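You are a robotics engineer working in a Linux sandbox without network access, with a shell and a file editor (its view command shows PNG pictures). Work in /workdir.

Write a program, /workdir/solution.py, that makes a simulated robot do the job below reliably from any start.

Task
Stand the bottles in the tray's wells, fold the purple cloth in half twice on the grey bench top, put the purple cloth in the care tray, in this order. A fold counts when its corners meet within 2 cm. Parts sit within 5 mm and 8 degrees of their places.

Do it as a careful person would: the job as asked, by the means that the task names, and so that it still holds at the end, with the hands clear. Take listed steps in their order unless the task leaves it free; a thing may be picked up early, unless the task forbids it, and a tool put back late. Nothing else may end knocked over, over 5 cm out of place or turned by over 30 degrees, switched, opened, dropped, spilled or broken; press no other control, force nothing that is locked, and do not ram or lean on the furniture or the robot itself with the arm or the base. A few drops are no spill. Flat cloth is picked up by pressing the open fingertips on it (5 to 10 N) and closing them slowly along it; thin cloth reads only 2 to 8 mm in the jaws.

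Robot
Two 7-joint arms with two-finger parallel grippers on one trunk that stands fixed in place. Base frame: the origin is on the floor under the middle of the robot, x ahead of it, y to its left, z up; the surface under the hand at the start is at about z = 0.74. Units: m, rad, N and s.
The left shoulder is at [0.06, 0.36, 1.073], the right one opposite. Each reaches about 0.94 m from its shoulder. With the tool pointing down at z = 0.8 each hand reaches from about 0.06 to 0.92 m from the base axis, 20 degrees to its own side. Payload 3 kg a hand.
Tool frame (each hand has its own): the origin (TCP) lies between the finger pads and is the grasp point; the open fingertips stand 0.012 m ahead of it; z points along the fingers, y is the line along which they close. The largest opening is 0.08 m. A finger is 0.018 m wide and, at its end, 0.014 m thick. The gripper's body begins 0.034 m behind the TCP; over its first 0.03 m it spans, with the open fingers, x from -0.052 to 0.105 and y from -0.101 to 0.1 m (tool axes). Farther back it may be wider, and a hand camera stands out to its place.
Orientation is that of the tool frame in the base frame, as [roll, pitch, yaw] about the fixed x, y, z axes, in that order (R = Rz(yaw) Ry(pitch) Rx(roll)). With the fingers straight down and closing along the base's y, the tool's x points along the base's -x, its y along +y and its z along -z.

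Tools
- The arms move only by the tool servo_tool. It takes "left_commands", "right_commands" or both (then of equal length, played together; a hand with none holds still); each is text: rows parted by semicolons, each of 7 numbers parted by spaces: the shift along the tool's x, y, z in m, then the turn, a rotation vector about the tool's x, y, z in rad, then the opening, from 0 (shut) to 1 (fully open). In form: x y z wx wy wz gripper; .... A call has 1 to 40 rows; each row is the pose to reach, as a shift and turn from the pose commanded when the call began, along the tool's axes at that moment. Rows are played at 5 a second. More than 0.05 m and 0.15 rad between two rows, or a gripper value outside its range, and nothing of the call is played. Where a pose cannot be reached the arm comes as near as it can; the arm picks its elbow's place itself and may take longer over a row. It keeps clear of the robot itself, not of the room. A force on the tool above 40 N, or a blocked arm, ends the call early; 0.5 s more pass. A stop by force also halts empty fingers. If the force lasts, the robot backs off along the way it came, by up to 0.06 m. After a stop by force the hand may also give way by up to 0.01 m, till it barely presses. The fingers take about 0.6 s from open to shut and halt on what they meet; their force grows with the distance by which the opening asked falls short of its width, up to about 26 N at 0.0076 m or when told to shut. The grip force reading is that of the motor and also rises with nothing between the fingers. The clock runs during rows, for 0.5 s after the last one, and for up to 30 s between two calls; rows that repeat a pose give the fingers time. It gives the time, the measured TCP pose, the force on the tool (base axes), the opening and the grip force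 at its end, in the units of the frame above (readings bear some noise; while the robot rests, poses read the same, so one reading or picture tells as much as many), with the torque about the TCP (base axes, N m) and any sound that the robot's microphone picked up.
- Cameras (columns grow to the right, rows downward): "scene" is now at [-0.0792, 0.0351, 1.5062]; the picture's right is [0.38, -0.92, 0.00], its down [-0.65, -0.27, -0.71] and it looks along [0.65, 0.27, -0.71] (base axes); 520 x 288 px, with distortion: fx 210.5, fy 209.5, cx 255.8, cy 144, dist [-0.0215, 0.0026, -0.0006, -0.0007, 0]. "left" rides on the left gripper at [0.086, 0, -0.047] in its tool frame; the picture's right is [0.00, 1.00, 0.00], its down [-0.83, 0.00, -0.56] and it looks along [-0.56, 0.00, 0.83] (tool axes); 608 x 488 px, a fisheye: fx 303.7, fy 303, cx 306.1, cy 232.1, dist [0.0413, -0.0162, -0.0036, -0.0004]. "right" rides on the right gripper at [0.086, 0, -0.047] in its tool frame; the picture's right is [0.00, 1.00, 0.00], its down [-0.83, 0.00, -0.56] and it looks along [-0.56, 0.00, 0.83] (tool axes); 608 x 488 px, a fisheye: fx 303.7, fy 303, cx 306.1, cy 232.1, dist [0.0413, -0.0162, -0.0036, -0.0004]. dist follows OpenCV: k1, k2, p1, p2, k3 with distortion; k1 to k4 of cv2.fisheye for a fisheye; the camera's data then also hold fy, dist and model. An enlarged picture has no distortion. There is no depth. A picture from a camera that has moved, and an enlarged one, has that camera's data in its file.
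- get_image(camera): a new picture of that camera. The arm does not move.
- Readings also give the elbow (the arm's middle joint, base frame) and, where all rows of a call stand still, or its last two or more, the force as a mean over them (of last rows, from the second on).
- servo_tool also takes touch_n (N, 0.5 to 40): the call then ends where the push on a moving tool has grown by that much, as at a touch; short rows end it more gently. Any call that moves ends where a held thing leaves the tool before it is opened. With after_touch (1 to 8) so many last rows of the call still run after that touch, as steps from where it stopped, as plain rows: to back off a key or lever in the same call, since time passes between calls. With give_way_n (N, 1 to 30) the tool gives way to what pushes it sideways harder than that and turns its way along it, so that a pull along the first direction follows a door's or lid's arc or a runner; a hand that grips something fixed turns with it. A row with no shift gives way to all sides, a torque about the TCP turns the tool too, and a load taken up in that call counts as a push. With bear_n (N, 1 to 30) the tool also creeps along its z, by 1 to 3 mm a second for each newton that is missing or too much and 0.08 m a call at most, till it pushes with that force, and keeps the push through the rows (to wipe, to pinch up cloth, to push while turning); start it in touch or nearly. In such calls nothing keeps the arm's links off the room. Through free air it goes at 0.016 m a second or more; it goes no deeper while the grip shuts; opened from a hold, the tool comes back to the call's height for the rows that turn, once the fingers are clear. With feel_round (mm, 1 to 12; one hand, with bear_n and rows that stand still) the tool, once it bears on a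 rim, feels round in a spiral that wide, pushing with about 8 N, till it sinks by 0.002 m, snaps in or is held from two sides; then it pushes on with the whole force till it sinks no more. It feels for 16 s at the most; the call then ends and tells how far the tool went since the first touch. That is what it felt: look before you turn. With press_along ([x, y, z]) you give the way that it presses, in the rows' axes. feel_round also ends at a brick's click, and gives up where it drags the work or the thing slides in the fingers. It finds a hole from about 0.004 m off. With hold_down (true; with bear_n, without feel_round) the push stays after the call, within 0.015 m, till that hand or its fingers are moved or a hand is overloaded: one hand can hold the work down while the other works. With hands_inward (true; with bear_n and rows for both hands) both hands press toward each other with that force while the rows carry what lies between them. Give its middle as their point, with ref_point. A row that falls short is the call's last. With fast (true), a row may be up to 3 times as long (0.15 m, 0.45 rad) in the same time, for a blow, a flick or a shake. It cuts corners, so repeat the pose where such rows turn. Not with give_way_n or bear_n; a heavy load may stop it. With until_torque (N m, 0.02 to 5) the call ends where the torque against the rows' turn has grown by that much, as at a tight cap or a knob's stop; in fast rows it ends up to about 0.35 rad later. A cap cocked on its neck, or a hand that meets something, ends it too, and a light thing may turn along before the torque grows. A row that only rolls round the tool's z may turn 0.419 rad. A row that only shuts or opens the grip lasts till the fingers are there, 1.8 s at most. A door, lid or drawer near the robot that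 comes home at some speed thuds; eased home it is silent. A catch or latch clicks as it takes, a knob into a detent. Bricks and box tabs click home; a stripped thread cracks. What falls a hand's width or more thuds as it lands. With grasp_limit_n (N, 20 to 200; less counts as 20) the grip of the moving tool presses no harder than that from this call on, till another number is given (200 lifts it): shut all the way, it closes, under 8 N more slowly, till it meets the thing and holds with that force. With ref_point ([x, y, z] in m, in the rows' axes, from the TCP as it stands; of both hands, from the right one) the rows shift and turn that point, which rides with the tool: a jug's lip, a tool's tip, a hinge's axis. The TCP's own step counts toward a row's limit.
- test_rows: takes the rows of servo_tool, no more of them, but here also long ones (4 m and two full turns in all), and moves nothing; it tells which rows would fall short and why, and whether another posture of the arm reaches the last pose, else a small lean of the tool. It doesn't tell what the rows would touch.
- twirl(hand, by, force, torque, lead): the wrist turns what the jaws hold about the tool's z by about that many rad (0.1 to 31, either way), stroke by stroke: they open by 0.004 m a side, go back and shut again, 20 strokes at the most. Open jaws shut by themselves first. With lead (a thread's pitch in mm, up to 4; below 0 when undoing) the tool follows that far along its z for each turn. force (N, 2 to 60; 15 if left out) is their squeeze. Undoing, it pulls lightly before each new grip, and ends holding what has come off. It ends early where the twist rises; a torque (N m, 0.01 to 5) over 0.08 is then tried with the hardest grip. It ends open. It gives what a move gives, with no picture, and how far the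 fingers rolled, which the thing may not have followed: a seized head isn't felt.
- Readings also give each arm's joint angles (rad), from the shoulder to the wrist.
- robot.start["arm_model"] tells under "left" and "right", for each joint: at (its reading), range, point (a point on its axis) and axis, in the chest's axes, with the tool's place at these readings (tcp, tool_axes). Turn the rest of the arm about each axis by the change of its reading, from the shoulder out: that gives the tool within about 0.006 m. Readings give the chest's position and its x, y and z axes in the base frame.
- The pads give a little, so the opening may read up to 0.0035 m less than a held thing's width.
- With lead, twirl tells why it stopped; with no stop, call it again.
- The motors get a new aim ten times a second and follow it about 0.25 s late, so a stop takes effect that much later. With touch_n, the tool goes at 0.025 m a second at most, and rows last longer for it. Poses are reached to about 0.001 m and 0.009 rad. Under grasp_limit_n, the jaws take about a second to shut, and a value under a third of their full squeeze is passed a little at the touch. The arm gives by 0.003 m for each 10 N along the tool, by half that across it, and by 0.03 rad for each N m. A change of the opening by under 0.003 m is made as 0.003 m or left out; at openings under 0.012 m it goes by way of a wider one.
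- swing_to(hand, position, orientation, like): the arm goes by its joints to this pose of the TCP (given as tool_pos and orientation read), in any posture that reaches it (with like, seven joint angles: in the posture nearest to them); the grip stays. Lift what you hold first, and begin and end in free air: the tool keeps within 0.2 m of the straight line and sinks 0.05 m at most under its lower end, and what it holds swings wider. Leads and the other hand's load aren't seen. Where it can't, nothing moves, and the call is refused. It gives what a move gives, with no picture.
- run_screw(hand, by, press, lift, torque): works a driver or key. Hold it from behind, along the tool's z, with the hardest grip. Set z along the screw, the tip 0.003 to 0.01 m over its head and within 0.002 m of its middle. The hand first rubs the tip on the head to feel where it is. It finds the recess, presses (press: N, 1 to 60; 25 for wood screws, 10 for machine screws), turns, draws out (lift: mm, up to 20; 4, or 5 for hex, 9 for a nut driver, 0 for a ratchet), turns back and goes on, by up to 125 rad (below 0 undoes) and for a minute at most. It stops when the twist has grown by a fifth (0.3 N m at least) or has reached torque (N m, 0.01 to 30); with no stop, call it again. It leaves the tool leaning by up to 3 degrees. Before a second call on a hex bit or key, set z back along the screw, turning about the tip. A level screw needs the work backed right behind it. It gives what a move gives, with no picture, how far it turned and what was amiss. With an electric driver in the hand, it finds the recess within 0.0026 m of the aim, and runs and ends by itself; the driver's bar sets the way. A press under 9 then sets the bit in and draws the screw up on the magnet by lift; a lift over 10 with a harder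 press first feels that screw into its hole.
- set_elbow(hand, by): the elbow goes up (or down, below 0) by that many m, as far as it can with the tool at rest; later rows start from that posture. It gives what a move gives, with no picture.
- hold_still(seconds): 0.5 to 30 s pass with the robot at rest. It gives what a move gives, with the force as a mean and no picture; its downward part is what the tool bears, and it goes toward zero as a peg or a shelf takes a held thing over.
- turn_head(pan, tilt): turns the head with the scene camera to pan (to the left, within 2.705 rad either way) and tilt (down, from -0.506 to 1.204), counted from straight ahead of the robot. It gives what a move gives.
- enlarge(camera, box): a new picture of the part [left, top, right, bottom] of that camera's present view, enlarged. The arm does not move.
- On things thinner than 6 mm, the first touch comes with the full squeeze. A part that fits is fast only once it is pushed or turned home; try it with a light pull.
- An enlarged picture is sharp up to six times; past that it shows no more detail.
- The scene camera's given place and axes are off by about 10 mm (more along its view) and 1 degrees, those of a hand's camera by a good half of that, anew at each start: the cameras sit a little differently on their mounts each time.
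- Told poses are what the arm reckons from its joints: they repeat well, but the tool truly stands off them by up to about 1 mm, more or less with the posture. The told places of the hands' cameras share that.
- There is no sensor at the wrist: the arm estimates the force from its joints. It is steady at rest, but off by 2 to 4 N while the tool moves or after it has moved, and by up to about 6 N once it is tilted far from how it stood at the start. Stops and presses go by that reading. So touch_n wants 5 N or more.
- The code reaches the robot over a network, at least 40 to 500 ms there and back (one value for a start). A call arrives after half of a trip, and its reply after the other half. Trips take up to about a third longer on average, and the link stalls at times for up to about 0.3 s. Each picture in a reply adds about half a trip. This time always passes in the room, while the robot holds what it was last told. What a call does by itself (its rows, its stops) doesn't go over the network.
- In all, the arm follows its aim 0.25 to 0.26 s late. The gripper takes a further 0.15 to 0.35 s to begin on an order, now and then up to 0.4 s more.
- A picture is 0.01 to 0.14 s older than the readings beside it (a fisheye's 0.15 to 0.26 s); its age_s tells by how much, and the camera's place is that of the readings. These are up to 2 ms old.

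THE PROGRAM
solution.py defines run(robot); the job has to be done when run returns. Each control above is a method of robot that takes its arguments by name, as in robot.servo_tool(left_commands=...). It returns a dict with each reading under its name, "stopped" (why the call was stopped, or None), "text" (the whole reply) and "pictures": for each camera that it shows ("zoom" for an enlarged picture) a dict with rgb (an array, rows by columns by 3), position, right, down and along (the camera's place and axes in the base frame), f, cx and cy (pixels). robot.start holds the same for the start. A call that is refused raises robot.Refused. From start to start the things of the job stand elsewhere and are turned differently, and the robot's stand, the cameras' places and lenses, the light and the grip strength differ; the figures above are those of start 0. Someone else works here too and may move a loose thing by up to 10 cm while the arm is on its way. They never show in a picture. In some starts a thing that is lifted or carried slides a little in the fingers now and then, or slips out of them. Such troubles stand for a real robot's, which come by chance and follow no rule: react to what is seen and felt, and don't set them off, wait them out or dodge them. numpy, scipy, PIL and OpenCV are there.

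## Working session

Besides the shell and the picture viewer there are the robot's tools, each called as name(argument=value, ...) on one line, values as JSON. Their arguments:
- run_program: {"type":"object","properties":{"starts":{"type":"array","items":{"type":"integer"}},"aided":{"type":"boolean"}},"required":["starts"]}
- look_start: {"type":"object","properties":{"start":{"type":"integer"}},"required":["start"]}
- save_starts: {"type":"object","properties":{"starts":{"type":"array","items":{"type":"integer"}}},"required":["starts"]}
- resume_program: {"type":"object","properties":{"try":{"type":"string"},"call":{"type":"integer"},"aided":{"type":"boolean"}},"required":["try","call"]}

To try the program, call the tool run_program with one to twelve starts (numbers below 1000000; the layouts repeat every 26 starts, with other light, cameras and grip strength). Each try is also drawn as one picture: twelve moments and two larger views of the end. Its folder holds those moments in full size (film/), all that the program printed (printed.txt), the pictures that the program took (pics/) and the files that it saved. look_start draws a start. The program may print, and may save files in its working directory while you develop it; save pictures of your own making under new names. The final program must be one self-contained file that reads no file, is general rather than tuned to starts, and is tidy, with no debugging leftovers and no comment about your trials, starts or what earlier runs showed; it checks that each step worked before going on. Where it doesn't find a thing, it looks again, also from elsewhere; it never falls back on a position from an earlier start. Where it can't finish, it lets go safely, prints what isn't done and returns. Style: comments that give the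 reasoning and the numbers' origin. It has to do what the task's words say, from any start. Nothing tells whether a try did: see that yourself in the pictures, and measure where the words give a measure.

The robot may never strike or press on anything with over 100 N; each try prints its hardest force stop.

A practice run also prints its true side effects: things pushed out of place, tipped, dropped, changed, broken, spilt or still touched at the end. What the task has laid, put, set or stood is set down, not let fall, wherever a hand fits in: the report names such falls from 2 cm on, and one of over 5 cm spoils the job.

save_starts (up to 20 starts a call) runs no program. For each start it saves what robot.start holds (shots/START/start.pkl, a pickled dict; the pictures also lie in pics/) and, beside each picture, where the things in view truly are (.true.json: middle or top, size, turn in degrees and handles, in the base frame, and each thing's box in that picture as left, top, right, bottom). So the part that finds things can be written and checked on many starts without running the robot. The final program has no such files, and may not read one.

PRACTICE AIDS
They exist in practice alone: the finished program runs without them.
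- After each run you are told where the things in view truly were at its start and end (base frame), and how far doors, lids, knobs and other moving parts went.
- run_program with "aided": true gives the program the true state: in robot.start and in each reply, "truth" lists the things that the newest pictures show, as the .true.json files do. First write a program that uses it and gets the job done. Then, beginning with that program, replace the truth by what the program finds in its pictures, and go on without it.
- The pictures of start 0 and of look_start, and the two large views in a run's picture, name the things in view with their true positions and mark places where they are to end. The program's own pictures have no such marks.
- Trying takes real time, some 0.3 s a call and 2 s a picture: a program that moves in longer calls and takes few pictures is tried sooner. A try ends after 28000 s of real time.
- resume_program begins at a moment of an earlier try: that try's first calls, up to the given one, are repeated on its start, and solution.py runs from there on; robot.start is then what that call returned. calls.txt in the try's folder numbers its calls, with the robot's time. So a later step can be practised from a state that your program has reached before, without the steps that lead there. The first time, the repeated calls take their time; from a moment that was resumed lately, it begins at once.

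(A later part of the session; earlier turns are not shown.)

```bash
cd /workdir && cp final_063.py solution.py && sed -n 1,420p solution.py
```

```text
"""Stand three bottles in the tray's wells, fold the cloth twice, lay it in the tray.

All lengths are in metres and all places in the base frame. A hand's pose is the array
[x, y, z, yaw, lean, roll]; with the three angles at zero the fingers point straight down
and the camera sits on the side of the robot.
"""
from collections import namedtuple
from contextlib import suppress
from itertools import permutations, product

import cv2
import numpy as np
from scipy import ndimage
from scipy.optimize import least_squares
from scipy.spatial.transform import Rotation

HANDS = ("left", "right")
SIDE = {"left": 1.0, "right": -1.0}
OTHER = {"left": "right", "right": "left"}
UP = np.array([0.0, 0.0, 1.0])

# From the robot's description.
BENCH_Z = 0.74
SHOULDER = {hand: np.array([0.06, 0.36 * SIDE[hand], 1.073]) for hand in HANDS}
FINGERTIP = 0.012                       # the tips stand this far ahead of the TCP
FULL_OPENING = 0.08
CAMERA_AT = np.array([0.086, 0.0, -0.047])
CAMERA_TILT = 0.597                     # a hand's camera looks this far across its fingers
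ROW_SHIFT, ROW_TURN = 0.048, 0.14       # just under what one row may do

# At this height the fingertips pass over the tallest bottle with 5 cm to spare.
CRUISE_Z = 0.92

# Where an idle hand waits: over everything on the bench, and out of the other hand's reach.
PARK = {hand: np.array([0.40, 0.58 * SIDE[hand], 1.10, 0, 0, 0]) for hand in HANDS}

# Postures, alike for both arms. With the elbow on top, all joints are far from their stops as
# long as the fingers point down. Tilted near the robot they would line up with the forearm,
# where the wrist has to spin round; by the arm model, an elbow well out keeps 0.4 rad from that.
ELBOW_UP = [0.0, -0.4, 0.0, 2.4, 0.0, 1.1, 0.0]
ELBOW_OUT = [-1.1, 0.85, 1.5, 2.6, -1.1, 0.8, -0.3]


class Setback(Exception):
    """A step did not work out; the caller looks again and has another go."""


# ------------------------------------------------------------------------------ geometry

def unit(v):
    v = np.asarray(v, float)
    return v / (np.linalg.norm(v, axis=-1, keepdims=True) + 1e-12)


def length(v):
    return np.linalg.norm(v, axis=-1)


def heading(angle):
    return np.stack([np.cos(angle), np.sin(angle)], -1)


def bearing(v):
    return np.arctan2(v[..., 1], v[..., 0])


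def wrap(angle, period=2 * np.pi):
    return (angle + period / 2) % period - period / 2


def across(v):
    """A level vector turned a quarter to the left."""
    return np.stack([-v[..., 1], v[..., 0]], -1)


def square_to(axis):
    """Two directions that are square to an axis and to each other."""
    return np.linalg.svd(axis[None])[2][1:]


def at_height(xy, z):
    xy = np.asarray(xy, float)[..., :2]
    return np.concatenate([xy, np.broadcast_to(z, xy.shape[:-1])[..., None]], -1)


def ranked(choices):
    """The things of some (merit, thing) pairs, the best first."""
    return [thing for _, thing in sorted(choices, key=lambda choice: -choice[0])]


def pose_at(xy, z, yaw=0.0, lean=0.0):
    return np.array([xy[0], xy[1], z, yaw, lean, 0.0])


def shifted(pose, by):
    return pose + np.r_[by, np.zeros(6 - len(by))]


def raised(pose, z):
    return shifted(pose, [0, 0, z - pose[2]])


def backed_off(pose, by):
    return shifted(pose, -by * tool_axes(pose)[:, 2])


def tool_axes(pose):
    """The tool's axes as columns. A positive lean points the fingers away from the camera."""
    turn = Rotation.from_euler("ZYX", [pose[3], -pose[4], pose[5]])
    return turn.as_matrix() * [-1, 1, -1]


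def reach_left(hand, pose, strain=0.0):
    """How much reach the arm has to spare at this pose; below zero it is out of reach.

    From the arm model: the last joint's axis is met 0.207 behind the TCP, the wrist lies
    0.088 beside that and can get 0.719 from the shoulder, of which 0.70 is used, or by some
    strain more. The last joint turns 2.08 rad inward and 3.65 outward; the elbow's swing
    takes up some 0.4.
    """
    along = tool_axes(pose)[:, 2]
    out = pose[:3] - 0.207 * along - SHOULDER[hand]
    wrist = out - 0.088 * unit(out - (out @ along) * along)
    inward = SIDE[hand] * (pose[3] - bearing(out))
    return min(0.70 + strain - length(wrist), 0.2 * (1.65 - inward), 0.2 * (inward + 3.3))


def pose_to_view(point, distance, yaw, lean):
    """The pose whose camera has a point in the clear part of its view, above the fingers."""
    pose = pose_at([0, 0], 0, yaw, lean)
    axes = tool_axes(pose)
    sight = axes @ [-np.sin(CAMERA_TILT - 0.2), 0, np.cos(CAMERA_TILT - 0.2)]
    return shifted(pose, point - distance * sight - axes @ CAMERA_AT)


class Grid:
    """A level raster of the base frame: rows run along x, columns along y."""

    def __init__(self, low, high, cell):
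        self.low, self.cell = np.array(low, float), cell
        self.xy = np.stack(np.meshgrid(*(np.arange(a, b, cell) for a, b in zip(low, high)),
                                       indexing="ij"), -1)

    def place(self, index):
        return self.low + np.asarray(index) * self.cell

    def read(self, values, xy):
        index = np.moveaxis((np.asarray(xy) - self.low) / self.cell, -1, 0)
        flat = ndimage.map_coordinates(values.astype(np.float32), index.reshape(2, -1), order=1)
        return flat.reshape(index.shape[1:])


# All of the bench that a hand can get to.
WORKSPACE = Grid((0.24, -0.50), (1.02, 0.86), 0.004)


# ------------------------------------------------------------------------------ pictures

class Picture:
    """A picture with its lens, and with the camera's pose as corrected for its mount."""

    def __init__(self, data, camera, mount, grey):
        self.data, self.camera, self.grey = data, camera, grey
        self.layers = {}
        self.posts = []             # top and radius of upright things that hide what is behind them
        told = np.stack([data["right"], data["down"], data["along"]], 1)
        self.position = data["position"] + told @ mount[:3]
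        self.axes = told @ Rotation.from_rotvec(mount[3:]).as_matrix()
        self.size = np.array(data["rgb"].shape[1::-1])

    def remounted(self, mount):
        twin = Picture(self.data, self.camera, mount, self.grey)
        twin.layers = self.layers
        return twin

    def project(self, points):
        x, y, z = np.moveaxis((points - self.position) @ self.axes, -1, 0)
        lens, k = self.data, self.data.get("dist")
        if lens.get("model") == "fisheye":
            r = np.hypot(x, y) + 1e-12
            t = np.arctan2(r, z)
            scale = t * (1 + k[0] * t**2 + k[1] * t**4 + k[2] * t**6 + k[3] * t**8) / r
        else:
            z = np.maximum(z, 1e-3)
            r2 = np.minimum((x * x + y * y) / z**2, 4.0)
            scale = (1 + k[0] * r2 + k[1] * r2**2) / z if k is not None else 1 / z
        return np.stack([lens["cx"] + lens["f"] * scale * x,
                         lens["cy"] + lens.get("fy", lens["f"]) * scale * y], -1)

    def sees(self, points):
        """Whether points fall in the frame, clear of the hand's fingers, the dark rim and posts."""
        pixels = self.project(points)
        inside = ((pixels > 2) & (pixels < self.size - 3)).all(-1)
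        if self.camera in HANDS:
            x, y, z = np.moveaxis(unit((points - self.position) @ self.axes), -1, 0)
            inside &= (y < 0.24) & (z > 0.50)
        for top, radius in self.posts:
            # How near the line of sight comes to the post's axis, once it is below its top.
            ray, to_top = points - self.position, top - self.position
            nearest = np.clip(ray[..., :2] @ to_top[:2] / length(ray[..., :2])**2,
                              np.clip(to_top[2] / ray[..., 2], 0, 1), 1)
            inside &= length(nearest[..., None] * ray[..., :2] - to_top[:2]) > radius
        return inside

    def pixel_size(self, point):
        return length(point - self.position) / self.data["f"]

    def layer(self, name):
        """One measure of colour for every pixel, with the bench top as neutral and as 1."""
        if not self.layers:
            smooth = cv2.GaussianBlur(self.data["rgb"].astype(np.float32), (0, 0), 0.8)
            r, g, b = np.moveaxis((smooth + 4) / self.grey.astype(np.float32), -1, 0)
            red, blue = np.log(r / g), np.log(b / g)
            light = (r + g + b) / 3
            self.layers.update(red=red, blue=blue, light=light, dark=-light, unblue=-b,
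                               warm=red - blue, tint=np.hypot(red, blue))
        return self.layers[name]

    def read(self, name, pixels):
        return ndimage.map_coordinates(self.layer(name), [pixels[..., 1], pixels[..., 0]],
                                       order=1, mode="nearest")


def bench_grey(data):
    """The bench top's colour to this camera: the median of the neutral pixels that fall on it."""
    plain = Picture(data, None, np.zeros(6), None)
    points = at_height(Grid((0.45, -0.45), (0.90, 0.50), 0.01).xy, BENCH_Z)
    u, v = plain.project(points)[plain.sees(points)].astype(int).T
    colours = data["rgb"][v, u] + 4.0
    tint = np.ptp(np.log(colours), axis=1)
    return np.median(colours[tint <= np.percentile(tint, 60)], axis=0)


def ramp(value, low, high):
    """0 at low, 1 at high and straight between them: a soft threshold."""
    return np.clip((value - low) / (high - low), 0, 1)


# A stretch of a model's outline: its points, a step outward from each of them, and the layer
# that falls off in that direction.
Edge = namedtuple("Edge", "points outward layer")


def trace(picture, edge, reach):
    """Where, within reach of a modelled edge, the picture has it: pixels, normals, found."""
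    pixels = picture.project(edge.points)
    normals = across(unit(np.gradient(pixels, axis=0)))
    outward = picture.project(edge.points + 0.002 * edge.outward) - pixels
    normals *= np.sign((outward * normals).sum(1))[:, None]
    span = max(2.5, reach / picture.pixel_size(edge.points.mean(0)))
    steps = np.arange(-span, span, 0.2)
    values = picture.read(edge.layer, pixels[:, None] + steps[:, None] * normals[:, None])
    fall = -ndimage.gaussian_filter1d(values, 4, axis=1, order=1, mode="nearest") / 0.2
    best = fall.argmax(1)
    # Grain gives slopes of about 0.01 a pixel; a real edge is several times steeper.
    found = (fall.max(1) > 0.03) & (best > 2) & (best < len(steps) - 3) & picture.sees(edge.points)
    return pixels + steps[best, None] * normals, normals, found


def fit_edges(model, guess, spread, reaches):
    """Fit a model's numbers to the edges in pictures, searching ever more narrowly.

    model(numbers) gives (picture, edge) pairs; spread says how far each number may plausibly
    lie from its guess. Returns the numbers and the share of the visible outline that lies
    within 0.7 mm of an edge, which tells a true fit from a false one.
    """
    guess = np.array(guess, float)
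    numbers = guess
    for reach in reaches:
        traced = [trace(picture, edge, reach) for picture, edge in model(numbers)]

        def misfit(trial):
            rows = [((picture.project(edge.points) - pixels) * normals).sum(1)[found]
                    * picture.pixel_size(edge.points[0])
                    for (picture, edge), (pixels, normals, found) in zip(model(trial), traced)]
            return np.concatenate(rows + [0.0003 * (trial - guess) / spread])

        result = least_squares(misfit, numbers, loss="cauchy", f_scale=reach / 5,
                               x_scale=spread, max_nfev=15, gtol=None)
        numbers = result.x
    visible = sum(picture.sees(edge.points).sum() for picture, edge in model(numbers))
    return numbers, (np.abs(result.fun[:-len(guess)]) < 0.0007).sum() / max(visible, 20)


# ------------------------------------------------------------------------------ the robot

class Rig:
    """The robot's controls in terms of absolute poses and corrected pictures."""

    def __init__(self, robot):
        self.robot = robot
        self.readings = robot.start
        self.aim = {hand: np.zeros(6) for hand in HANDS}
        self.aim = {hand: self.pose(hand) for hand in HANDS}
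        self.opening = {hand: FULL_OPENING if self.width(hand) > 0.03 else 0.0 for hand in HANDS}
        self.mount = {camera: np.zeros(6) for camera in (*HANDS, "scene")}
        self.lens, self.grey = {}, {}

    def pose(self, hand):
        axes = Rotation.from_euler("xyz", self.readings[hand + "_orientation"]).as_matrix()
        yaw, pitch, roll = Rotation.from_matrix(axes * [-1, 1, -1]).as_euler("ZYX")
        if abs(pitch) > 1.3:
            # With the fingers level, yaw and roll are one and the same turn.
            yaw, roll = bearing(axes[:, 1]) - np.pi / 2, 0.0
            pitch = -np.arctan2(axes[:2, 2] @ heading(yaw), -axes[2, 2])
        yaw = self.aim[hand][3] + wrap(yaw - self.aim[hand][3])
        return np.r_[self.readings[hand + "_tool_pos"], yaw, -pitch, roll]

    def width(self, hand):
        return self.readings[hand + "_width"]

    def rows(self, hand, track):
        start, axes = self.aim[hand], tool_axes(self.aim[hand])
        rows = [[*(pose[:3] - start[:3]) @ axes,
                 *Rotation.from_matrix(axes.T @ tool_axes(pose)).as_rotvec(),
                 opening / FULL_OPENING] for pose, opening in track]
        return "; ".join(" ".join(f"{value:.5f}" for value in row) for row in rows)

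    def play(self, tracks, **options):
        """Play a list of (pose, opening) for each hand. Returns why it stopped, or None."""
        for first in range(0, len(next(iter(tracks.values()))), 40):
            part = {hand: track[first:first + 40] for hand, track in tracks.items()}
            self.readings = self.robot.servo_tool(
                **{hand + "_commands": self.rows(hand, track) for hand, track in part.items()},
                **options)
            stopped, short = self.readings["stopped"], False
            for hand, track in part.items():
                self.aim[hand], self.opening[hand] = track[-1]
                measured = self.pose(hand)
                off = measured - self.aim[hand]
                short |= length(off[:3]) > 0.01 or length(off[3:]) > 0.04
                # Rows count from the commanded pose, which a stop or a press leaves elsewhere.
                if length(off[3:]) > 0.016 or "measured one" in (stopped or ""):
                    self.aim[hand] = measured
                elif length(off[:3]) > 0.003 or stopped or "bear_n" in options:
                    self.aim[hand] = np.r_[measured[:3], self.aim[hand][3:]]
            if stopped or short:
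                break
        return stopped

    def legs(self, routes, speed, turn=ROW_TURN):
        """Rows along each hand's poses in turn, with the hands in step and every leg eased."""
        tracks = {hand: [] for hand in routes}
        at = dict(self.aim)
        for goals in zip(*routes.values()):
            ways = {hand: goal - at[hand] for hand, goal in zip(routes, goals)}
            rows = max(max(length(way[:3]) / min(speed / 5, ROW_SHIFT), length(way[3:]) / turn)
                       for way in ways.values())
            count = int(np.ceil(1.3 * rows + 1e-9))
            for u in np.arange(1, count + 1) / count:
                eased = u - 0.25 * np.sin(2 * np.pi * u) / (2 * np.pi)
                for hand, way in ways.items():
                    tracks[hand].append((at[hand] + eased * way, self.opening[hand]))
            at.update(zip(routes, goals))
        return tracks

    def move_hands(self, routes, speed=0.24):
        """Take hands through free air, and make sure that they got there."""
        # The last row is repeated: a hand's picture is a quarter of a second old.
        tracks = {hand: track + track[-1:] for hand, track in self.legs(routes, speed).items()}
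        for _ in range(3):
            stopped = self.play(tracks)
            if stopped:
                raise Setback(stopped)
            misses = np.max([[length((self.pose(hand) - pose) * [1, 1, 1, 0.1, 0.1, 0.1])
                              for pose, _ in track] for hand, track in tracks.items()], axis=0)
            if misses[-1] < 0.008:
                return
            self.raise_elbows(*HANDS)
            rest = {hand: [pose for pose, _ in track[misses.argmin():]] for hand, track in tracks.items()}
            tracks = self.legs(rest, 2 * speed)
        raise Setback("a hand fell short of its pose")

    def can_follow(self, hand, poses):
        """Whether the arm, from the posture it is in, would get through all of these poses."""
        track, at = [], self.aim[hand]
        for pose in poses:
            count = int(max(length((pose - at)[:3]) / 0.2, length((pose - at)[3:]) / 0.5)) + 1
            track += [(at + (pose - at) * (i + 1) / count, 0.0) for i in range(count)]
            at = pose
        reply = self.robot.test_rows(**{hand + "_commands": self.rows(hand, track[:40])})
        return "fall short" not in reply["text"]

    def move(self, hand, *poses, speed=0.24):
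        self.move_hands({hand: poses}, speed)

    def way_to(self, hand, pose):
        """Poses that rise to a safe height, cross over and come down on a pose."""
        return [raised(p, max(p[2], CRUISE_Z)) for p in (self.aim[hand], pose)] + [pose]

    def travel(self, hand, pose):
        self.move(hand, *self.way_to(hand, pose))

    def settle(self, hand, pose):
        """Come onto a pose more closely than one move does, by making up what is missing."""
        for _ in range(3):
            off = pose - self.pose(hand)
            if length(off[:2]) < 0.0004 and length(off[3:]) < 0.006:
                break
            self.move(hand, self.aim[hand] + off, speed=0.08)

    def touch_down(self, hand, z, force=6.0):
        """Go straight down to z at the most. Returns whether something was met."""
        tracks = self.legs({hand: [raised(self.aim[hand], z)]}, speed=0.05)
        return bool(self.play(tracks, touch_n=force))

    def grip(self, openings):
        self.play({hand: [(self.aim[hand], opening)] * 2 for hand, opening in openings.items()})

    def park(self, *hands):
        routes = {hand: [raised(self.aim[hand], max(self.aim[hand][2], 1.0)), PARK[hand]]
                  for hand in hands if length(self.aim[hand] - PARK[hand]) > 0.01}
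        if routes:
            self.move_hands(routes)
        self.unwind(*hands)

    def swing(self, hand, pose, posture):
        """Go to a pose in a chosen posture. Only for an empty hand, high up and far from the other."""
        self.readings = self.robot.swing_to(
            hand=hand, position=pose[:3].tolist(), like=posture,
```

```bash
cd /workdir && sed -n 420,960p solution.py
```

```text
            hand=hand, position=pose[:3].tolist(), like=posture,
            orientation=Rotation.from_matrix(tool_axes(pose)).as_euler("xyz").tolist())
        self.aim[hand] = pose
        if self.readings["stopped"]:
            self.aim[hand] = self.pose(hand)
            raise Setback(self.readings["stopped"])

    def unwind(self, *hands):
        """Swing back an arm whose shoulder has turned over, or whose elbow is far out."""
        for hand in hands:
            joints = self.readings[hand + "_joint angles"]
            if abs(joints[0]) > 1.7 or abs(joints[2]) > 0.8:
                # If that is refused the arm works on as it is, with less to spare.
                with suppress(self.robot.Refused):
                    self.swing(hand, self.aim[hand], ELBOW_UP)

    def raise_elbows(self, *hands):
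        """Put elbows back on top. They wander as the hands move, till the arms meet each other."""
        for hand in hands:
            # The third joint is at zero when the elbow is straight over the line to the hand.
            if abs(self.readings[hand + "_joint angles"][2]) > 0.45:
                self.readings = self.robot.set_elbow(hand=hand, by=0.3)

    def look(self, camera):
        data = self.robot.get_image(camera=camera)["pictures"][camera]
        self.lens[camera] = data
        if camera not in self.grey:
            self.grey[camera] = bench_grey(data)
        return Picture(data, camera, self.mount[camera], self.grey[camera])

    def look_closely(self, hand, points):
        """An enlarged picture from a hand's camera that takes in the given points."""
        if hand not in self.lens:
            self.look(hand)
        pose = self.pose(hand)
        axes = tool_axes(pose)
        sin, cos = np.sin(CAMERA_TILT), np.cos(CAMERA_TILT)
        now = dict(self.lens[hand], position=pose[:3] + axes @ CAMERA_AT, right=axes[:, 1],
                   down=axes @ [-cos, 0, -sin], along=axes @ [-sin, 0, cos])
        whole = Picture(now, hand, self.mount[hand], None)
        pixels = whole.project(np.reshape(points, (-1, 3)))
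        low = np.clip(pixels.min(0), 0, whole.size - 60)
        high = np.clip(pixels.max(0), low + 60, whole.size)
        reply = self.robot.enlarge(camera=hand, box=[int(v) for v in (*low, *high)])
        return Picture(reply["pictures"]["zoom"], hand, self.mount[hand], self.grey[hand])


def cube(middle, half):
    """The corners of a box, to say what a picture should take in."""
    signs = np.array([[x, y, z] for x in (-1, 1) for y in (-1, 1) for z in (-1, 1)])
    return middle + signs * half


# ------------------------------------------------------------------------------ the tray

# Measured in rectified close-ups. In the tray's own frame x runs along the row of wells,
# from the widest to the narrowest, and y from the compartment to the wells.
TRAY_HALF = np.array([0.110, 0.138])
TRAY_RIM_Z = BENCH_Z + 0.030
TRAY_FLOOR_Z = BENCH_Z + 0.005
COMPARTMENT = np.array([0.0, -0.028])   # its middle; inside it is 0.21 square
WELL_PLAY = 0.0015                      # each well's radius exceeds its bottle's by this


class Bottle(namedtuple("Bottle", "name radius height hue well")):
    """A kind of bottle. The hue is the bearing of its colour in the (red, blue) layers."""

    CAP_RADIUS, CAP_HEIGHT = 0.010, 0.016
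    LABEL_FROM = 0.0305

    @property
    def label_to(self):
        """Where the label's white ends; its top seventh is a dark band."""
        return self.LABEL_FROM + 0.86 * (self.height - 0.035 - self.LABEL_FROM)

    @property
    def shoulder(self):
        return self.height - 0.032

    @property
    def grip_height(self):
        """With the TCP here the pads cover the cap and the tips stay off the shoulder."""
        return self.height - 0.007


# Tallest first, so that the hand's body passes over those that still stand about.
BOTTLES = (Bottle("polish bottle", 0.0200, 0.110, np.radians(-56), (-0.068, 0.110)),
           Bottle("cleaner bottle", 0.0165, 0.098, np.radians(-143), (0.004, 0.110)),
           Bottle("oil bottle", 0.0130, 0.086, np.radians(-81), (0.072, 0.110)))


def on_tray(tray, xy):
    """Places of the tray's frame in the base frame; a tray is [x, y, yaw]."""
    xy = np.asarray(xy, float)
    return tray[:2] + xy[..., :1] * heading(tray[2]) + xy[..., 1:] * across(heading(tray[2]))


def past_tray(tray, xy, middle=(0, 0), half=TRAY_HALF):
    """How far places lie beyond the tray, or a rectangle on it; below zero they are inside."""
    axes = np.stack([heading(tray[2]), across(heading(tray[2]))], 1)
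    return (np.abs((xy - on_tray(tray, middle)) @ axes) - half).max(-1)


def past_compartment(tray, xy):
    return past_tray(tray, xy, COMPARTMENT, 0.105)


def ground(tray, xy):
    """The height of what a thing would rest on at these places."""
    return np.select([past_compartment(tray, xy) < 0, past_tray(tray, xy) < 0],
                     [TRAY_FLOOR_Z, TRAY_RIM_Z], BENCH_Z)


def well_floor(tray, bottle):
    return at_height(on_tray(tray, bottle.well), TRAY_FLOOR_Z)


def tray_edges(tray, picture, layer="unblue", wells=True):
    """The tray's outline as the picture should show it, and the far rims of its wells."""
    edges = []
    for out in np.array([[1, 0], [-1, 0], [0, 1], [0, -1]]):
        local = (out + np.linspace(-0.92, 0.92, 24)[:, None] * across(out)) * TRAY_HALF
        normal = on_tray(tray, out) - tray[:2]
        # A side that faces the camera shows its foot, any other its rim. The compartment's
        # walls are rounded off at both, by about a millimetre.
        rounded = local[:, 1] < 0.082
        if (picture.position[:2] - on_tray(tray, out * TRAY_HALF)) @ normal > 0:
            z, inset = BENCH_Z, 0.0005 + 0.0008 * rounded
        else:
            z, inset = TRAY_RIM_Z - 0.0015 * rounded, 0.0002 + 0 * rounded
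        edges.append(Edge(at_height(on_tray(tray, local - inset[:, None] * out), z),
                          at_height(normal, 0), layer))
    for bottle in BOTTLES if wells else ():
        middle = on_tray(tray, bottle.well)
        ring = heading(bearing(middle - picture.position[:2]) + np.linspace(-1.2, 1.2, 14))
        edges.append(Edge(at_height(middle + (bottle.radius + WELL_PLAY) * ring, TRAY_RIM_Z),
                          at_height(-ring, 0), "light"))
    return edges


def tray_box(tray):
    corners = on_tray(tray, cube(np.zeros(3), 1)[:, :2] * (TRAY_HALF + 0.03))
    return at_height(corners, np.tile([BENCH_Z, TRAY_RIM_Z], 4))


def spot_tray(pictures):
    """The tray's rough place: a rectangle of its size with wood inside and none around it."""
    points = at_height(WORKSPACE.xy, TRAY_RIM_Z - 0.01)
    wood, views = 0, 0
    for picture in pictures:
        pixels = picture.project(points)
        red, blue = picture.read("red", pixels), picture.read("blue", pixels)
        # The cloth may lie in the tray or beside it, so it has no say.
        seen = picture.sees(points) & (purple(picture, pixels) < 0.5)
        # In this mix the wood reads 0.08 to 0.34, the brown floor 0.07 at the most.
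        wood = wood + seen * ramp(red + 0.4 * blue, 0.05, 0.11) * ramp(blue, -0.03, -0.12)
        views = views + seen
    # Gaps as narrow as a bottle are closed: those in the wells hide the wood behind them.
    wood = cv2.morphologyEx((wood / np.maximum(views, 1)).astype(np.float32), cv2.MORPH_CLOSE,
                            cv2.getStructuringElement(cv2.MORPH_ELLIPSE, (13, 13)))
    votes = (2 * wood - 1) * (views > 0)
    offsets = Grid((-0.22, -0.22), (0.222, 0.222), WORKSPACE.cell).xy
    best = (0.0, None)
    for yaw in np.arange(0, np.pi, np.radians(3)):
        # Blur and the walls' height make the wood look up to 1 cm wider than it is.
        beyond = past_tray(np.array([0, 0, yaw]), offsets)
        inside, around = beyond < 0.004, (beyond > 0.008) & (beyond < 0.03)
        template = (inside / inside.sum() - around / around.sum()).astype(np.float32) / 2
        score = cv2.filter2D(votes, -1, template, borderType=cv2.BORDER_CONSTANT)
        if score.max() > best[0]:
            peak = np.unravel_index(score.argmax(), score.shape)
            best = (score.max(), np.r_[WORKSPACE.place(peak), yaw])
    return best[1] if best[0] > 0.4 else None


def facing_wells(tray, picture):
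    """The outline fits both ways round; take the way in which the wells' dark mouths fit too."""
    def contrast(trial):
        ring = heading(np.linspace(0, 2 * np.pi, 24, endpoint=False))
        total = 0.0
        for bottle in BOTTLES:
            inner, outer = (np.log(picture.read("light", picture.project(at_height(
                on_tray(trial, bottle.well) + (bottle.radius + margin) * ring, TRAY_RIM_Z))))
                for margin in (-0.003, 0.005))
            total += np.abs(outer - inner).mean()
        return total
    return max((tray, tray + [0, 0, np.pi]), key=contrast)


def fit_tray(tray, picture, rough=False):
    """The tray's exact place from a close or a rough one, and how well it fits there."""
    spread = [0.02, 0.02, 0.1]
    # A bottle may stand in any of the wells, or be held over it.
    picture.posts = [(at_height(on_tray(tray, bottle.well), TRAY_FLOOR_Z + bottle.height + 0.05),
                      bottle.radius + 0.005) for bottle in BOTTLES]
    if rough:
        tray, _ = fit_edges(lambda t: [(picture, e) for e in tray_edges(t, picture, "warm", False)],
                            tray, spread, (0.012, 0.005))
    return fit_edges(lambda t: [(picture, e) for e in tray_edges(t, picture)],
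                     tray, spread, (0.003, 0.0015))


def fit_mounts(tray, pictures):
    """The tray's place together with how both hands' cameras truly sit on their mounts.

    The tray keeps still while the cameras turn and shift, so only the true mounts make its
    outline fit in all pictures at once.
    """
    def model(numbers, **how):
        mounts = dict(zip(HANDS, numbers[3:].reshape(2, 6)))
        true = [picture.remounted(mounts[picture.camera]) for picture in pictures]
        return [(p, edge) for p in true for edge in tray_edges(numbers[:3], p, **how)]

    spread = np.r_[0.02, 0.02, 0.1, np.tile([0.005] * 3 + [0.01] * 3, 2)]
    numbers, _ = fit_edges(lambda n: model(n, layer="warm", wells=False),
                           np.r_[tray, np.zeros(12)], spread, (0.018, 0.007))
    first = pictures[0].remounted(numbers[3:9])
    numbers[:3] = facing_wells(numbers[:3], first)
    numbers, share = fit_edges(model, numbers, spread, (0.003, 0.0015))
    return numbers[:3], dict(zip(HANDS, numbers[3:].reshape(2, 6))), share


# ------------------------------------------------------------------------------ the bottles

def bottle_likeness(picture, bottle, feet, axis, sunk=False):
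    """From 0 to 1: coloured body, pale label, coloured shoulder and black cap, each in place."""
    sight = picture.position - feet
    facing = unit(sight - (sight * axis).sum(-1, keepdims=True) * axis)

    def part(radius, height):
        pixels = picture.project(feet + radius * facing + height * axis)
        return [picture.read(name, pixels) for name in ("red", "blue", "light")]

    def coloured(red, blue, tint, tolerance):
        off_hue = np.abs(wrap(np.arctan2(blue, red) - bottle.hue))
        return (ramp(np.hypot(red, blue), tint / 2, tint)
                * ramp(off_hue, tolerance + 0.15, tolerance))

    # The shoulder faces the light and shows the full colour; sheen dulls the body's.
    shoulder = coloured(*part((bottle.radius + 0.008) / 2, bottle.shoulder + 0.005)[:2], 0.9, 0.15)
    body = coloured(*part(bottle.radius, bottle.LABEL_FROM / 2)[:2], 0.35, 0.45)
    red, blue, light = part(bottle.radius, (bottle.LABEL_FROM + bottle.label_to) / 2)
    label = ramp(np.hypot(red, blue), 0.4, 0.2) * ramp(light, 0.4, 0.6)
    red, blue, light = part(0.003, bottle.height - 0.004)
    cap = ramp(np.hypot(red, blue), 0.25, 0.12) * ramp(light, 0.7, 0.45)
    seen = picture.sees(feet) & picture.sees(feet + bottle.height * axis)
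    # In a well the body is hidden, and a neighbour may hide the label.
    return seen * cap * shoulder * (1.0 if sunk else (0.3 + 0.7 * body) * (0.2 + 0.8 * label))


def stands_in_well(pictures, tray, bottle):
    feet = well_floor(tray, bottle) + at_height(Grid([-0.002] * 2, [0.003] * 2, 0.002).xy, 0)
    return max(bottle_likeness(picture, bottle, feet, UP, sunk=True).max() for picture in pictures) > 0.6


def spot_bottle(pictures, tray, bottle):
    """The rough foot and axis of a bottle that stands or lies anywhere, or None."""
    middles = at_height(WORKSPACE.xy, ground(tray, WORKSPACE.xy) + bottle.radius)
    # To save time, a lying bottle is sought only about cells of a strong, warm or green colour.
    near = ndimage.binary_dilation(np.any([
        picture.sees(middles) & (picture.read("blue", picture.project(middles)) < -0.35)
        & (picture.read("tint", picture.project(middles)) > 0.7) for picture in pictures], 0),
        iterations=3)
    poses = [(np.ones_like(near), -bottle.radius * UP, UP)]
    poses += [(near, -bottle.shoulder * axis, axis)
              for axis in at_height(heading(np.arange(0, 2 * np.pi, 0.16)), 0)]
    best = (0.0, None)
    for cells, to_foot, axis in poses:
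        scores = np.zeros((len(pictures), *cells.shape), np.float32)
        scores[:, cells] = [bottle_likeness(picture, bottle, middles[cells] + to_foot, axis)
                            for picture in pictures]
        # The cameras' errors part the pictures' peaks by a cell or two, so each is widened.
        scores = ndimage.gaussian_filter(ndimage.maximum_filter(scores, (1, 3, 3)), (0, 1, 1))
        total = (scores**2).sum(0)
        peak = np.unravel_index(total.argmax(), total.shape)
        # Leads, wood and print score up to 0.35, a bottle seen from the side close to 1.
        if scores.max(0)[peak] > 0.45 and total[peak] > best[0]:
            best = (total[peak], (middles[peak] + to_foot, axis))
    return best[1]


def bottle_edges(picture, bottle, foot, axis, held=False):
    """A bottle's outline and the label's two rims. In the hand, the fingers hide the cap."""
    sight = picture.position - foot
    sight = sight - (sight @ axis) * axis
    facing, distance = unit(sight), length(sight)
    sideways = np.cross(axis, facing)

    def around(angles):
        return np.cos(angles)[:, None] * facing + np.sin(angles)[:, None] * sideways

    def arc(radius, height, outward, layer, behind=0.0):
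        ring = around(behind + np.linspace(-1.1, 1.1, 16))
        return Edge(foot + radius * ring + height * axis, outward * axis, layer)

    def flanks(radius, low, high, layer):
        tangent = np.arccos(min(radius / distance, 1.0))
        heights = np.linspace(low, high, 10)[:, None]
        return [Edge(foot + radius * out + heights * axis, out, layer)
                for out in around(np.array([-tangent, tangent]))]

    edges = [arc(bottle.radius, bottle.LABEL_FROM, 1, "unblue"),
             arc(bottle.radius, bottle.label_to, 1, "light")]
    if held:
        return edges + flanks(bottle.radius, bottle.LABEL_FROM + 0.001, bottle.label_to, "light")
    top = bottle.height
    far_rim = (picture.position - foot) @ axis > top
    return (edges + [arc(bottle.CAP_RADIUS - 0.0003, top, 1, "dark", np.pi * far_rim)]
            + flanks(bottle.radius, 0.004, bottle.LABEL_FROM - 0.002, "unblue")
            + flanks(bottle.CAP_RADIUS, top - 0.012, top - 0.002, "dark"))


def fit_bottle(picture, bottle, xy, floor):
    """A standing bottle's exact place, and how well it fits there."""
    # From straight above, the shoulder hides everything under it and only its rim is left.
    from_above = length(picture.position[:2] - xy) < bottle.radius + 0.01
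    ring = at_height(heading(np.arange(40) * np.pi / 20), 0)

    def model(place):
        foot = at_height(place, floor)
        if from_above:
            return [(picture, Edge(foot + bottle.shoulder * UP + bottle.radius * ring, ring, "tint"))]
        return [(picture, edge) for edge in bottle_edges(picture, bottle, foot, UP)]
    return fit_edges(model, xy, [0.02, 0.02], (0.007, 0.003, 0.0015))


def fit_tilted_bottle(pictures, bottle, foot, axis, held):
    """A bottle's foot and axis in any pose. In the hand, the grip has fixed most of that."""
    pivot, shift, tilt, reaches = ((bottle.grip_height, 0.002, 0.02, (0.006, 0.003, 0.0012)) if held else
                                   (bottle.height / 2, 0.01, 0.2, (0.012, 0.006, 0.003, 0.0015)))
    sideways = square_to(axis)

    def posed(numbers):
        tilted = unit(axis + numbers[3:] @ sideways)
        return foot + numbers[:3] + pivot * (axis - tilted), tilted

    def model(numbers):
        return [(picture, edge) for picture in pictures
                for edge in bottle_edges(picture, bottle, *posed(numbers), held)]

    numbers, share = fit_edges(model, np.zeros(5), [shift] * 3 + [tilt] * 2, reaches)
    return *posed(numbers), share


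def best_fit(pictures, bottle, guesses, held=False):
    """The best fit from several guesses. One that has the bottle sunk in the bench counts less."""
    def merit(fit):
        foot, axis, share = fit
        return share - 20 * max(BENCH_Z - foot[2] + bottle.radius * length(axis[:2]), 0)
    return max((fit_tilted_bottle(pictures, bottle, *guess, held) for guess in guesses), key=merit)


def locate_bottle(pictures, bottle, near):
    """The foot, axis and fit of a bottle in any pose, with its shoulder within 3 cm of a place."""
    steps = np.arange(-0.03, 0.031, 0.005)
    shoulders = near + np.array(list(product(steps, repeat=3)))
    guesses = []
    for tilt in np.arange(0, 2.0, 0.26):
        for turn in np.linspace(0, 2 * np.pi, int(24 * np.sin(tilt)) + 1, endpoint=False):
            axis = at_height(np.sin(tilt) * heading(turn), np.cos(tilt))
            feet = shoulders - bottle.shoulder * axis
            weights = sum(bottle_likeness(picture, bottle, feet, axis) for picture in pictures)**6
            guesses.append((weights.sum(), (feet[weights >= 0.7 * weights.max()].mean(0), axis)))
    foot, axis, _ = best_fit(pictures, bottle, ranked(guesses)[:12])
    # The label looks much the same end for end, and dark wood may pass for a cap.
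    other_end = foot + (bottle.LABEL_FROM + bottle.label_to) * axis
    return best_fit(pictures, bottle, [(foot, axis), (other_end, -axis)])


# ------------------------------------------------------------------------------ the bench

def purple(picture, pixels):
    """From 0 to 1. The cloth's blue reads 0.3 to 0.7; blue leads and print lack its red."""
    return (ramp(picture.read("blue", pixels), 0.08, 0.24)
            * ramp(picture.read("red", pixels), -0.08, 0.0))


def largest_patch(mask):
    labels, count = ndimage.label(mask)
    return labels == 1 + np.bincount(labels.ravel())[1:].argmax() if count else mask


def cloth_cells(pictures):
    """The cells of the workspace that most pictures show purple."""
    points = at_height(WORKSPACE.xy, BENCH_Z + 0.01)
    votes = sum(picture.sees(points) * (purple(picture, picture.project(points)) - 0.45)
                for picture in pictures)
    return largest_patch(ndimage.binary_opening(votes > 0, iterations=2))


def bare_cells(pictures):
    """The cells of the workspace that are bare bench top, or lie under the cloth.

    Bare top is neutral in colour and smooth; shadows are too soft to count as edges. A cell
    is bare if any picture shows it so, since tall things hide other cells in each. The
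    floor is cut off by the bench's edge, so only the largest patch is kept.
    """
    points = at_height(WORKSPACE.xy, BENCH_Z)
    bare = False
    for picture in pictures:
        pixels = picture.project(points)
        light = picture.read("light", pixels)
        slope = ndimage.gaussian_gradient_magnitude(np.log(light), 0.7)
        rough = (picture.read("tint", pixels) > 0.16) | (slope > 0.05) | (light < 0.5)
        cloth = ndimage.binary_dilation(purple(picture, pixels) > 0.5, iterations=5)
        bare = bare | (picture.sees(points) & (cloth | ~ndimage.binary_dilation(rough)))
    return largest_patch(bare)


# ------------------------------------------------------------------------------ looking round

# Places and yaws from which the two cameras see all of the workspace, each set from another
# side. From each they look twice, with these leans: near, and far.
OVERVIEWS = ({"left": ([0.38, 0.36], -0.2), "right": ([0.38, -0.16], 0.2)},
             {"left": ([0.60, 0.34], -1.2), "right": ([0.55, -0.22], 1.0)},
             {"left": ([0.55, 0.20], 0.4), "right": ([0.55, -0.30], 0.0)})
OVERVIEW_LEANS = (0.42, 0.0)


def within_reach(hand, pose):
    """The pose, drawn toward the shoulder as far as it takes."""
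    inward = unit(SHOULDER[hand][:2] - pose[:2])
    for _ in range(40):
        if reach_left(hand, pose) > 0:
            break
        pose = shifted(pose, 0.01 * inward)
    return pose


def hand_clearance(pose, opening, points):
    """The gap between a hand and the nearest of some points.

    The hand is three boxes in the tool's axes: fingers, body with camera, and wrist.
    """
    spread = opening / 2 + 0.028
    boxes = np.array([[[-0.012, -spread, -0.034], [0.012, spread, FINGERTIP]],
                      [[-0.052, -0.101, -0.120], [0.105, 0.101, -0.034]],
                      [[-0.070, -0.070, -0.300], [0.070, 0.070, -0.120]]])
    local = ((points - pose[:3]) @ tool_axes(pose))[:, None]
    outside = np.maximum(boxes[:, 0] - local, local - boxes[:, 1])
    gaps = np.where(outside.max(-1) > 0, length(np.maximum(outside, 0)), outside.max(-1))
    return gaps.min(initial=1.0)


class Bench:
    """What was last seen on the bench, and the ways of looking at it anew."""

    def __init__(self, rig):
        self.rig = rig
        self.tray = None
        self.bottles = {}           # the foot and axis of each, wherever it is
        self.seated = set()         # those that were felt, or seen from close by, in their wells
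        self.cloth = self.bare = None
        self.edge = self.lane = None    # x of the front edge; y of the clear strip to fold on

    def overview(self, turn=0):
        rig, pictures = self.rig, []
        for lean in OVERVIEW_LEANS:
            rig.move_hands({hand: [raised(rig.aim[hand], max(rig.aim[hand][2], 1.0)),
                                   pose_at(xy, 1.13, yaw, lean)]
                            for hand, (xy, yaw) in OVERVIEWS[turn].items()})
            pictures += [rig.look(hand) for hand in HANDS]
        rig.unwind(*HANDS)
        self.cloth, self.bare = cloth_cells(pictures), bare_cells(pictures)
        return pictures

    def search(self, spot):
        """Look over the bench, from further sides if need be, till spot(pictures) finds a thing."""
        pictures = []
        for turn in range(len(OVERVIEWS)):
            pictures += self.overview(turn)
            found = spot(pictures)
            if found is not None:
                return found
        return None

    def go_over(self, tray):
        view = pose_to_view(at_height(tray, TRAY_RIM_Z), 0.35, 0.0, -0.35)
        self.rig.travel("left", within_reach("left", view))

    def over_tray(self):
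        """Find the tray anywhere on the bench, and look straight down on it."""
        def spot(pictures):
            tray = spot_tray(pictures)
            if tray is None:
                return None
            self.go_over(tray)
            return spot_tray([self.rig.look("left")])

        tray = self.search(spot)
        if tray is None:
            raise Setback("the tray is nowhere to be seen")
        return tray

    def calibrate(self):
        """Find the tray, and use it to learn how the hands' cameras sit on their mounts."""
        rig = self.rig
        tray = self.over_tray()
        pictures = [rig.look_closely("left", tray_box(tray))]
        # Turning the hand shows a camera's offset, shifting it sideways shows its twist.
        views = {"left": [(0.9, 0, 0), (0, 0.15, 0.15), (-1.5, -0.1, 0), (0, 0.1, -0.2)],
                 "right": [(0.2, 0.1, -0.3), (0.5, 0.2, -0.1), (1.9, 0.2, 0)]}
        for hand, other in (HANDS, HANDS[::-1]):
            rig.park(other)
            for yaw, lean, aside in views[hand]:
                pose = pose_to_view(at_height(tray, TRAY_RIM_Z) + [0, aside, 0], 0.35, yaw, lean)
                rig.move(hand, within_reach(hand, pose))
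                pictures.append(rig.look_closely(hand, tray_box(tray)))
        tray, mounts, share = fit_mounts(tray, pictures)
        # A true fit has a share of 0.8, or of 0.5 if bottles hide the wells; a false one, 0.35 at most.
        if share < 0.42:
            raise Setback("the tray did not look the same from all sides")
        self.tray = tray
        rig.mount.update(mounts)

    def survey(self):
        self.calibrate()
        self.find_edge()
        return True

    def find_tray(self):
        """Look down on the tray, after a search if it has gone, and fit its place anew."""
        self.go_over(self.tray)
        rough = spot_tray([self.rig.look("left")])
        if rough is None or length(rough[:2] - self.tray[:2]) > 0.05:
            rough = self.over_tray()
        rough[2] = self.tray[2] + wrap(rough[2] - self.tray[2], np.pi)
        picture = self.rig.look_closely("left", tray_box(rough))
        fits = [fit_tray(rough, picture, rough=True)]
        if length(rough[:2] - self.tray[:2]) < 0.02:
            fits.append(fit_tray(self.tray, picture))
        tray, share = max(fits, key=lambda fit: fit[1])
        if share < 0.4:
            raise Setback("the tray can't be made out")
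        self.tray = tray

    def find_bottles(self):
        """Look where each bottle is.

        From afar, one in its well and one on the tray's top beside it can look the same. So
        this is no proof that one is seated, but it does tell if one has been taken away.
```

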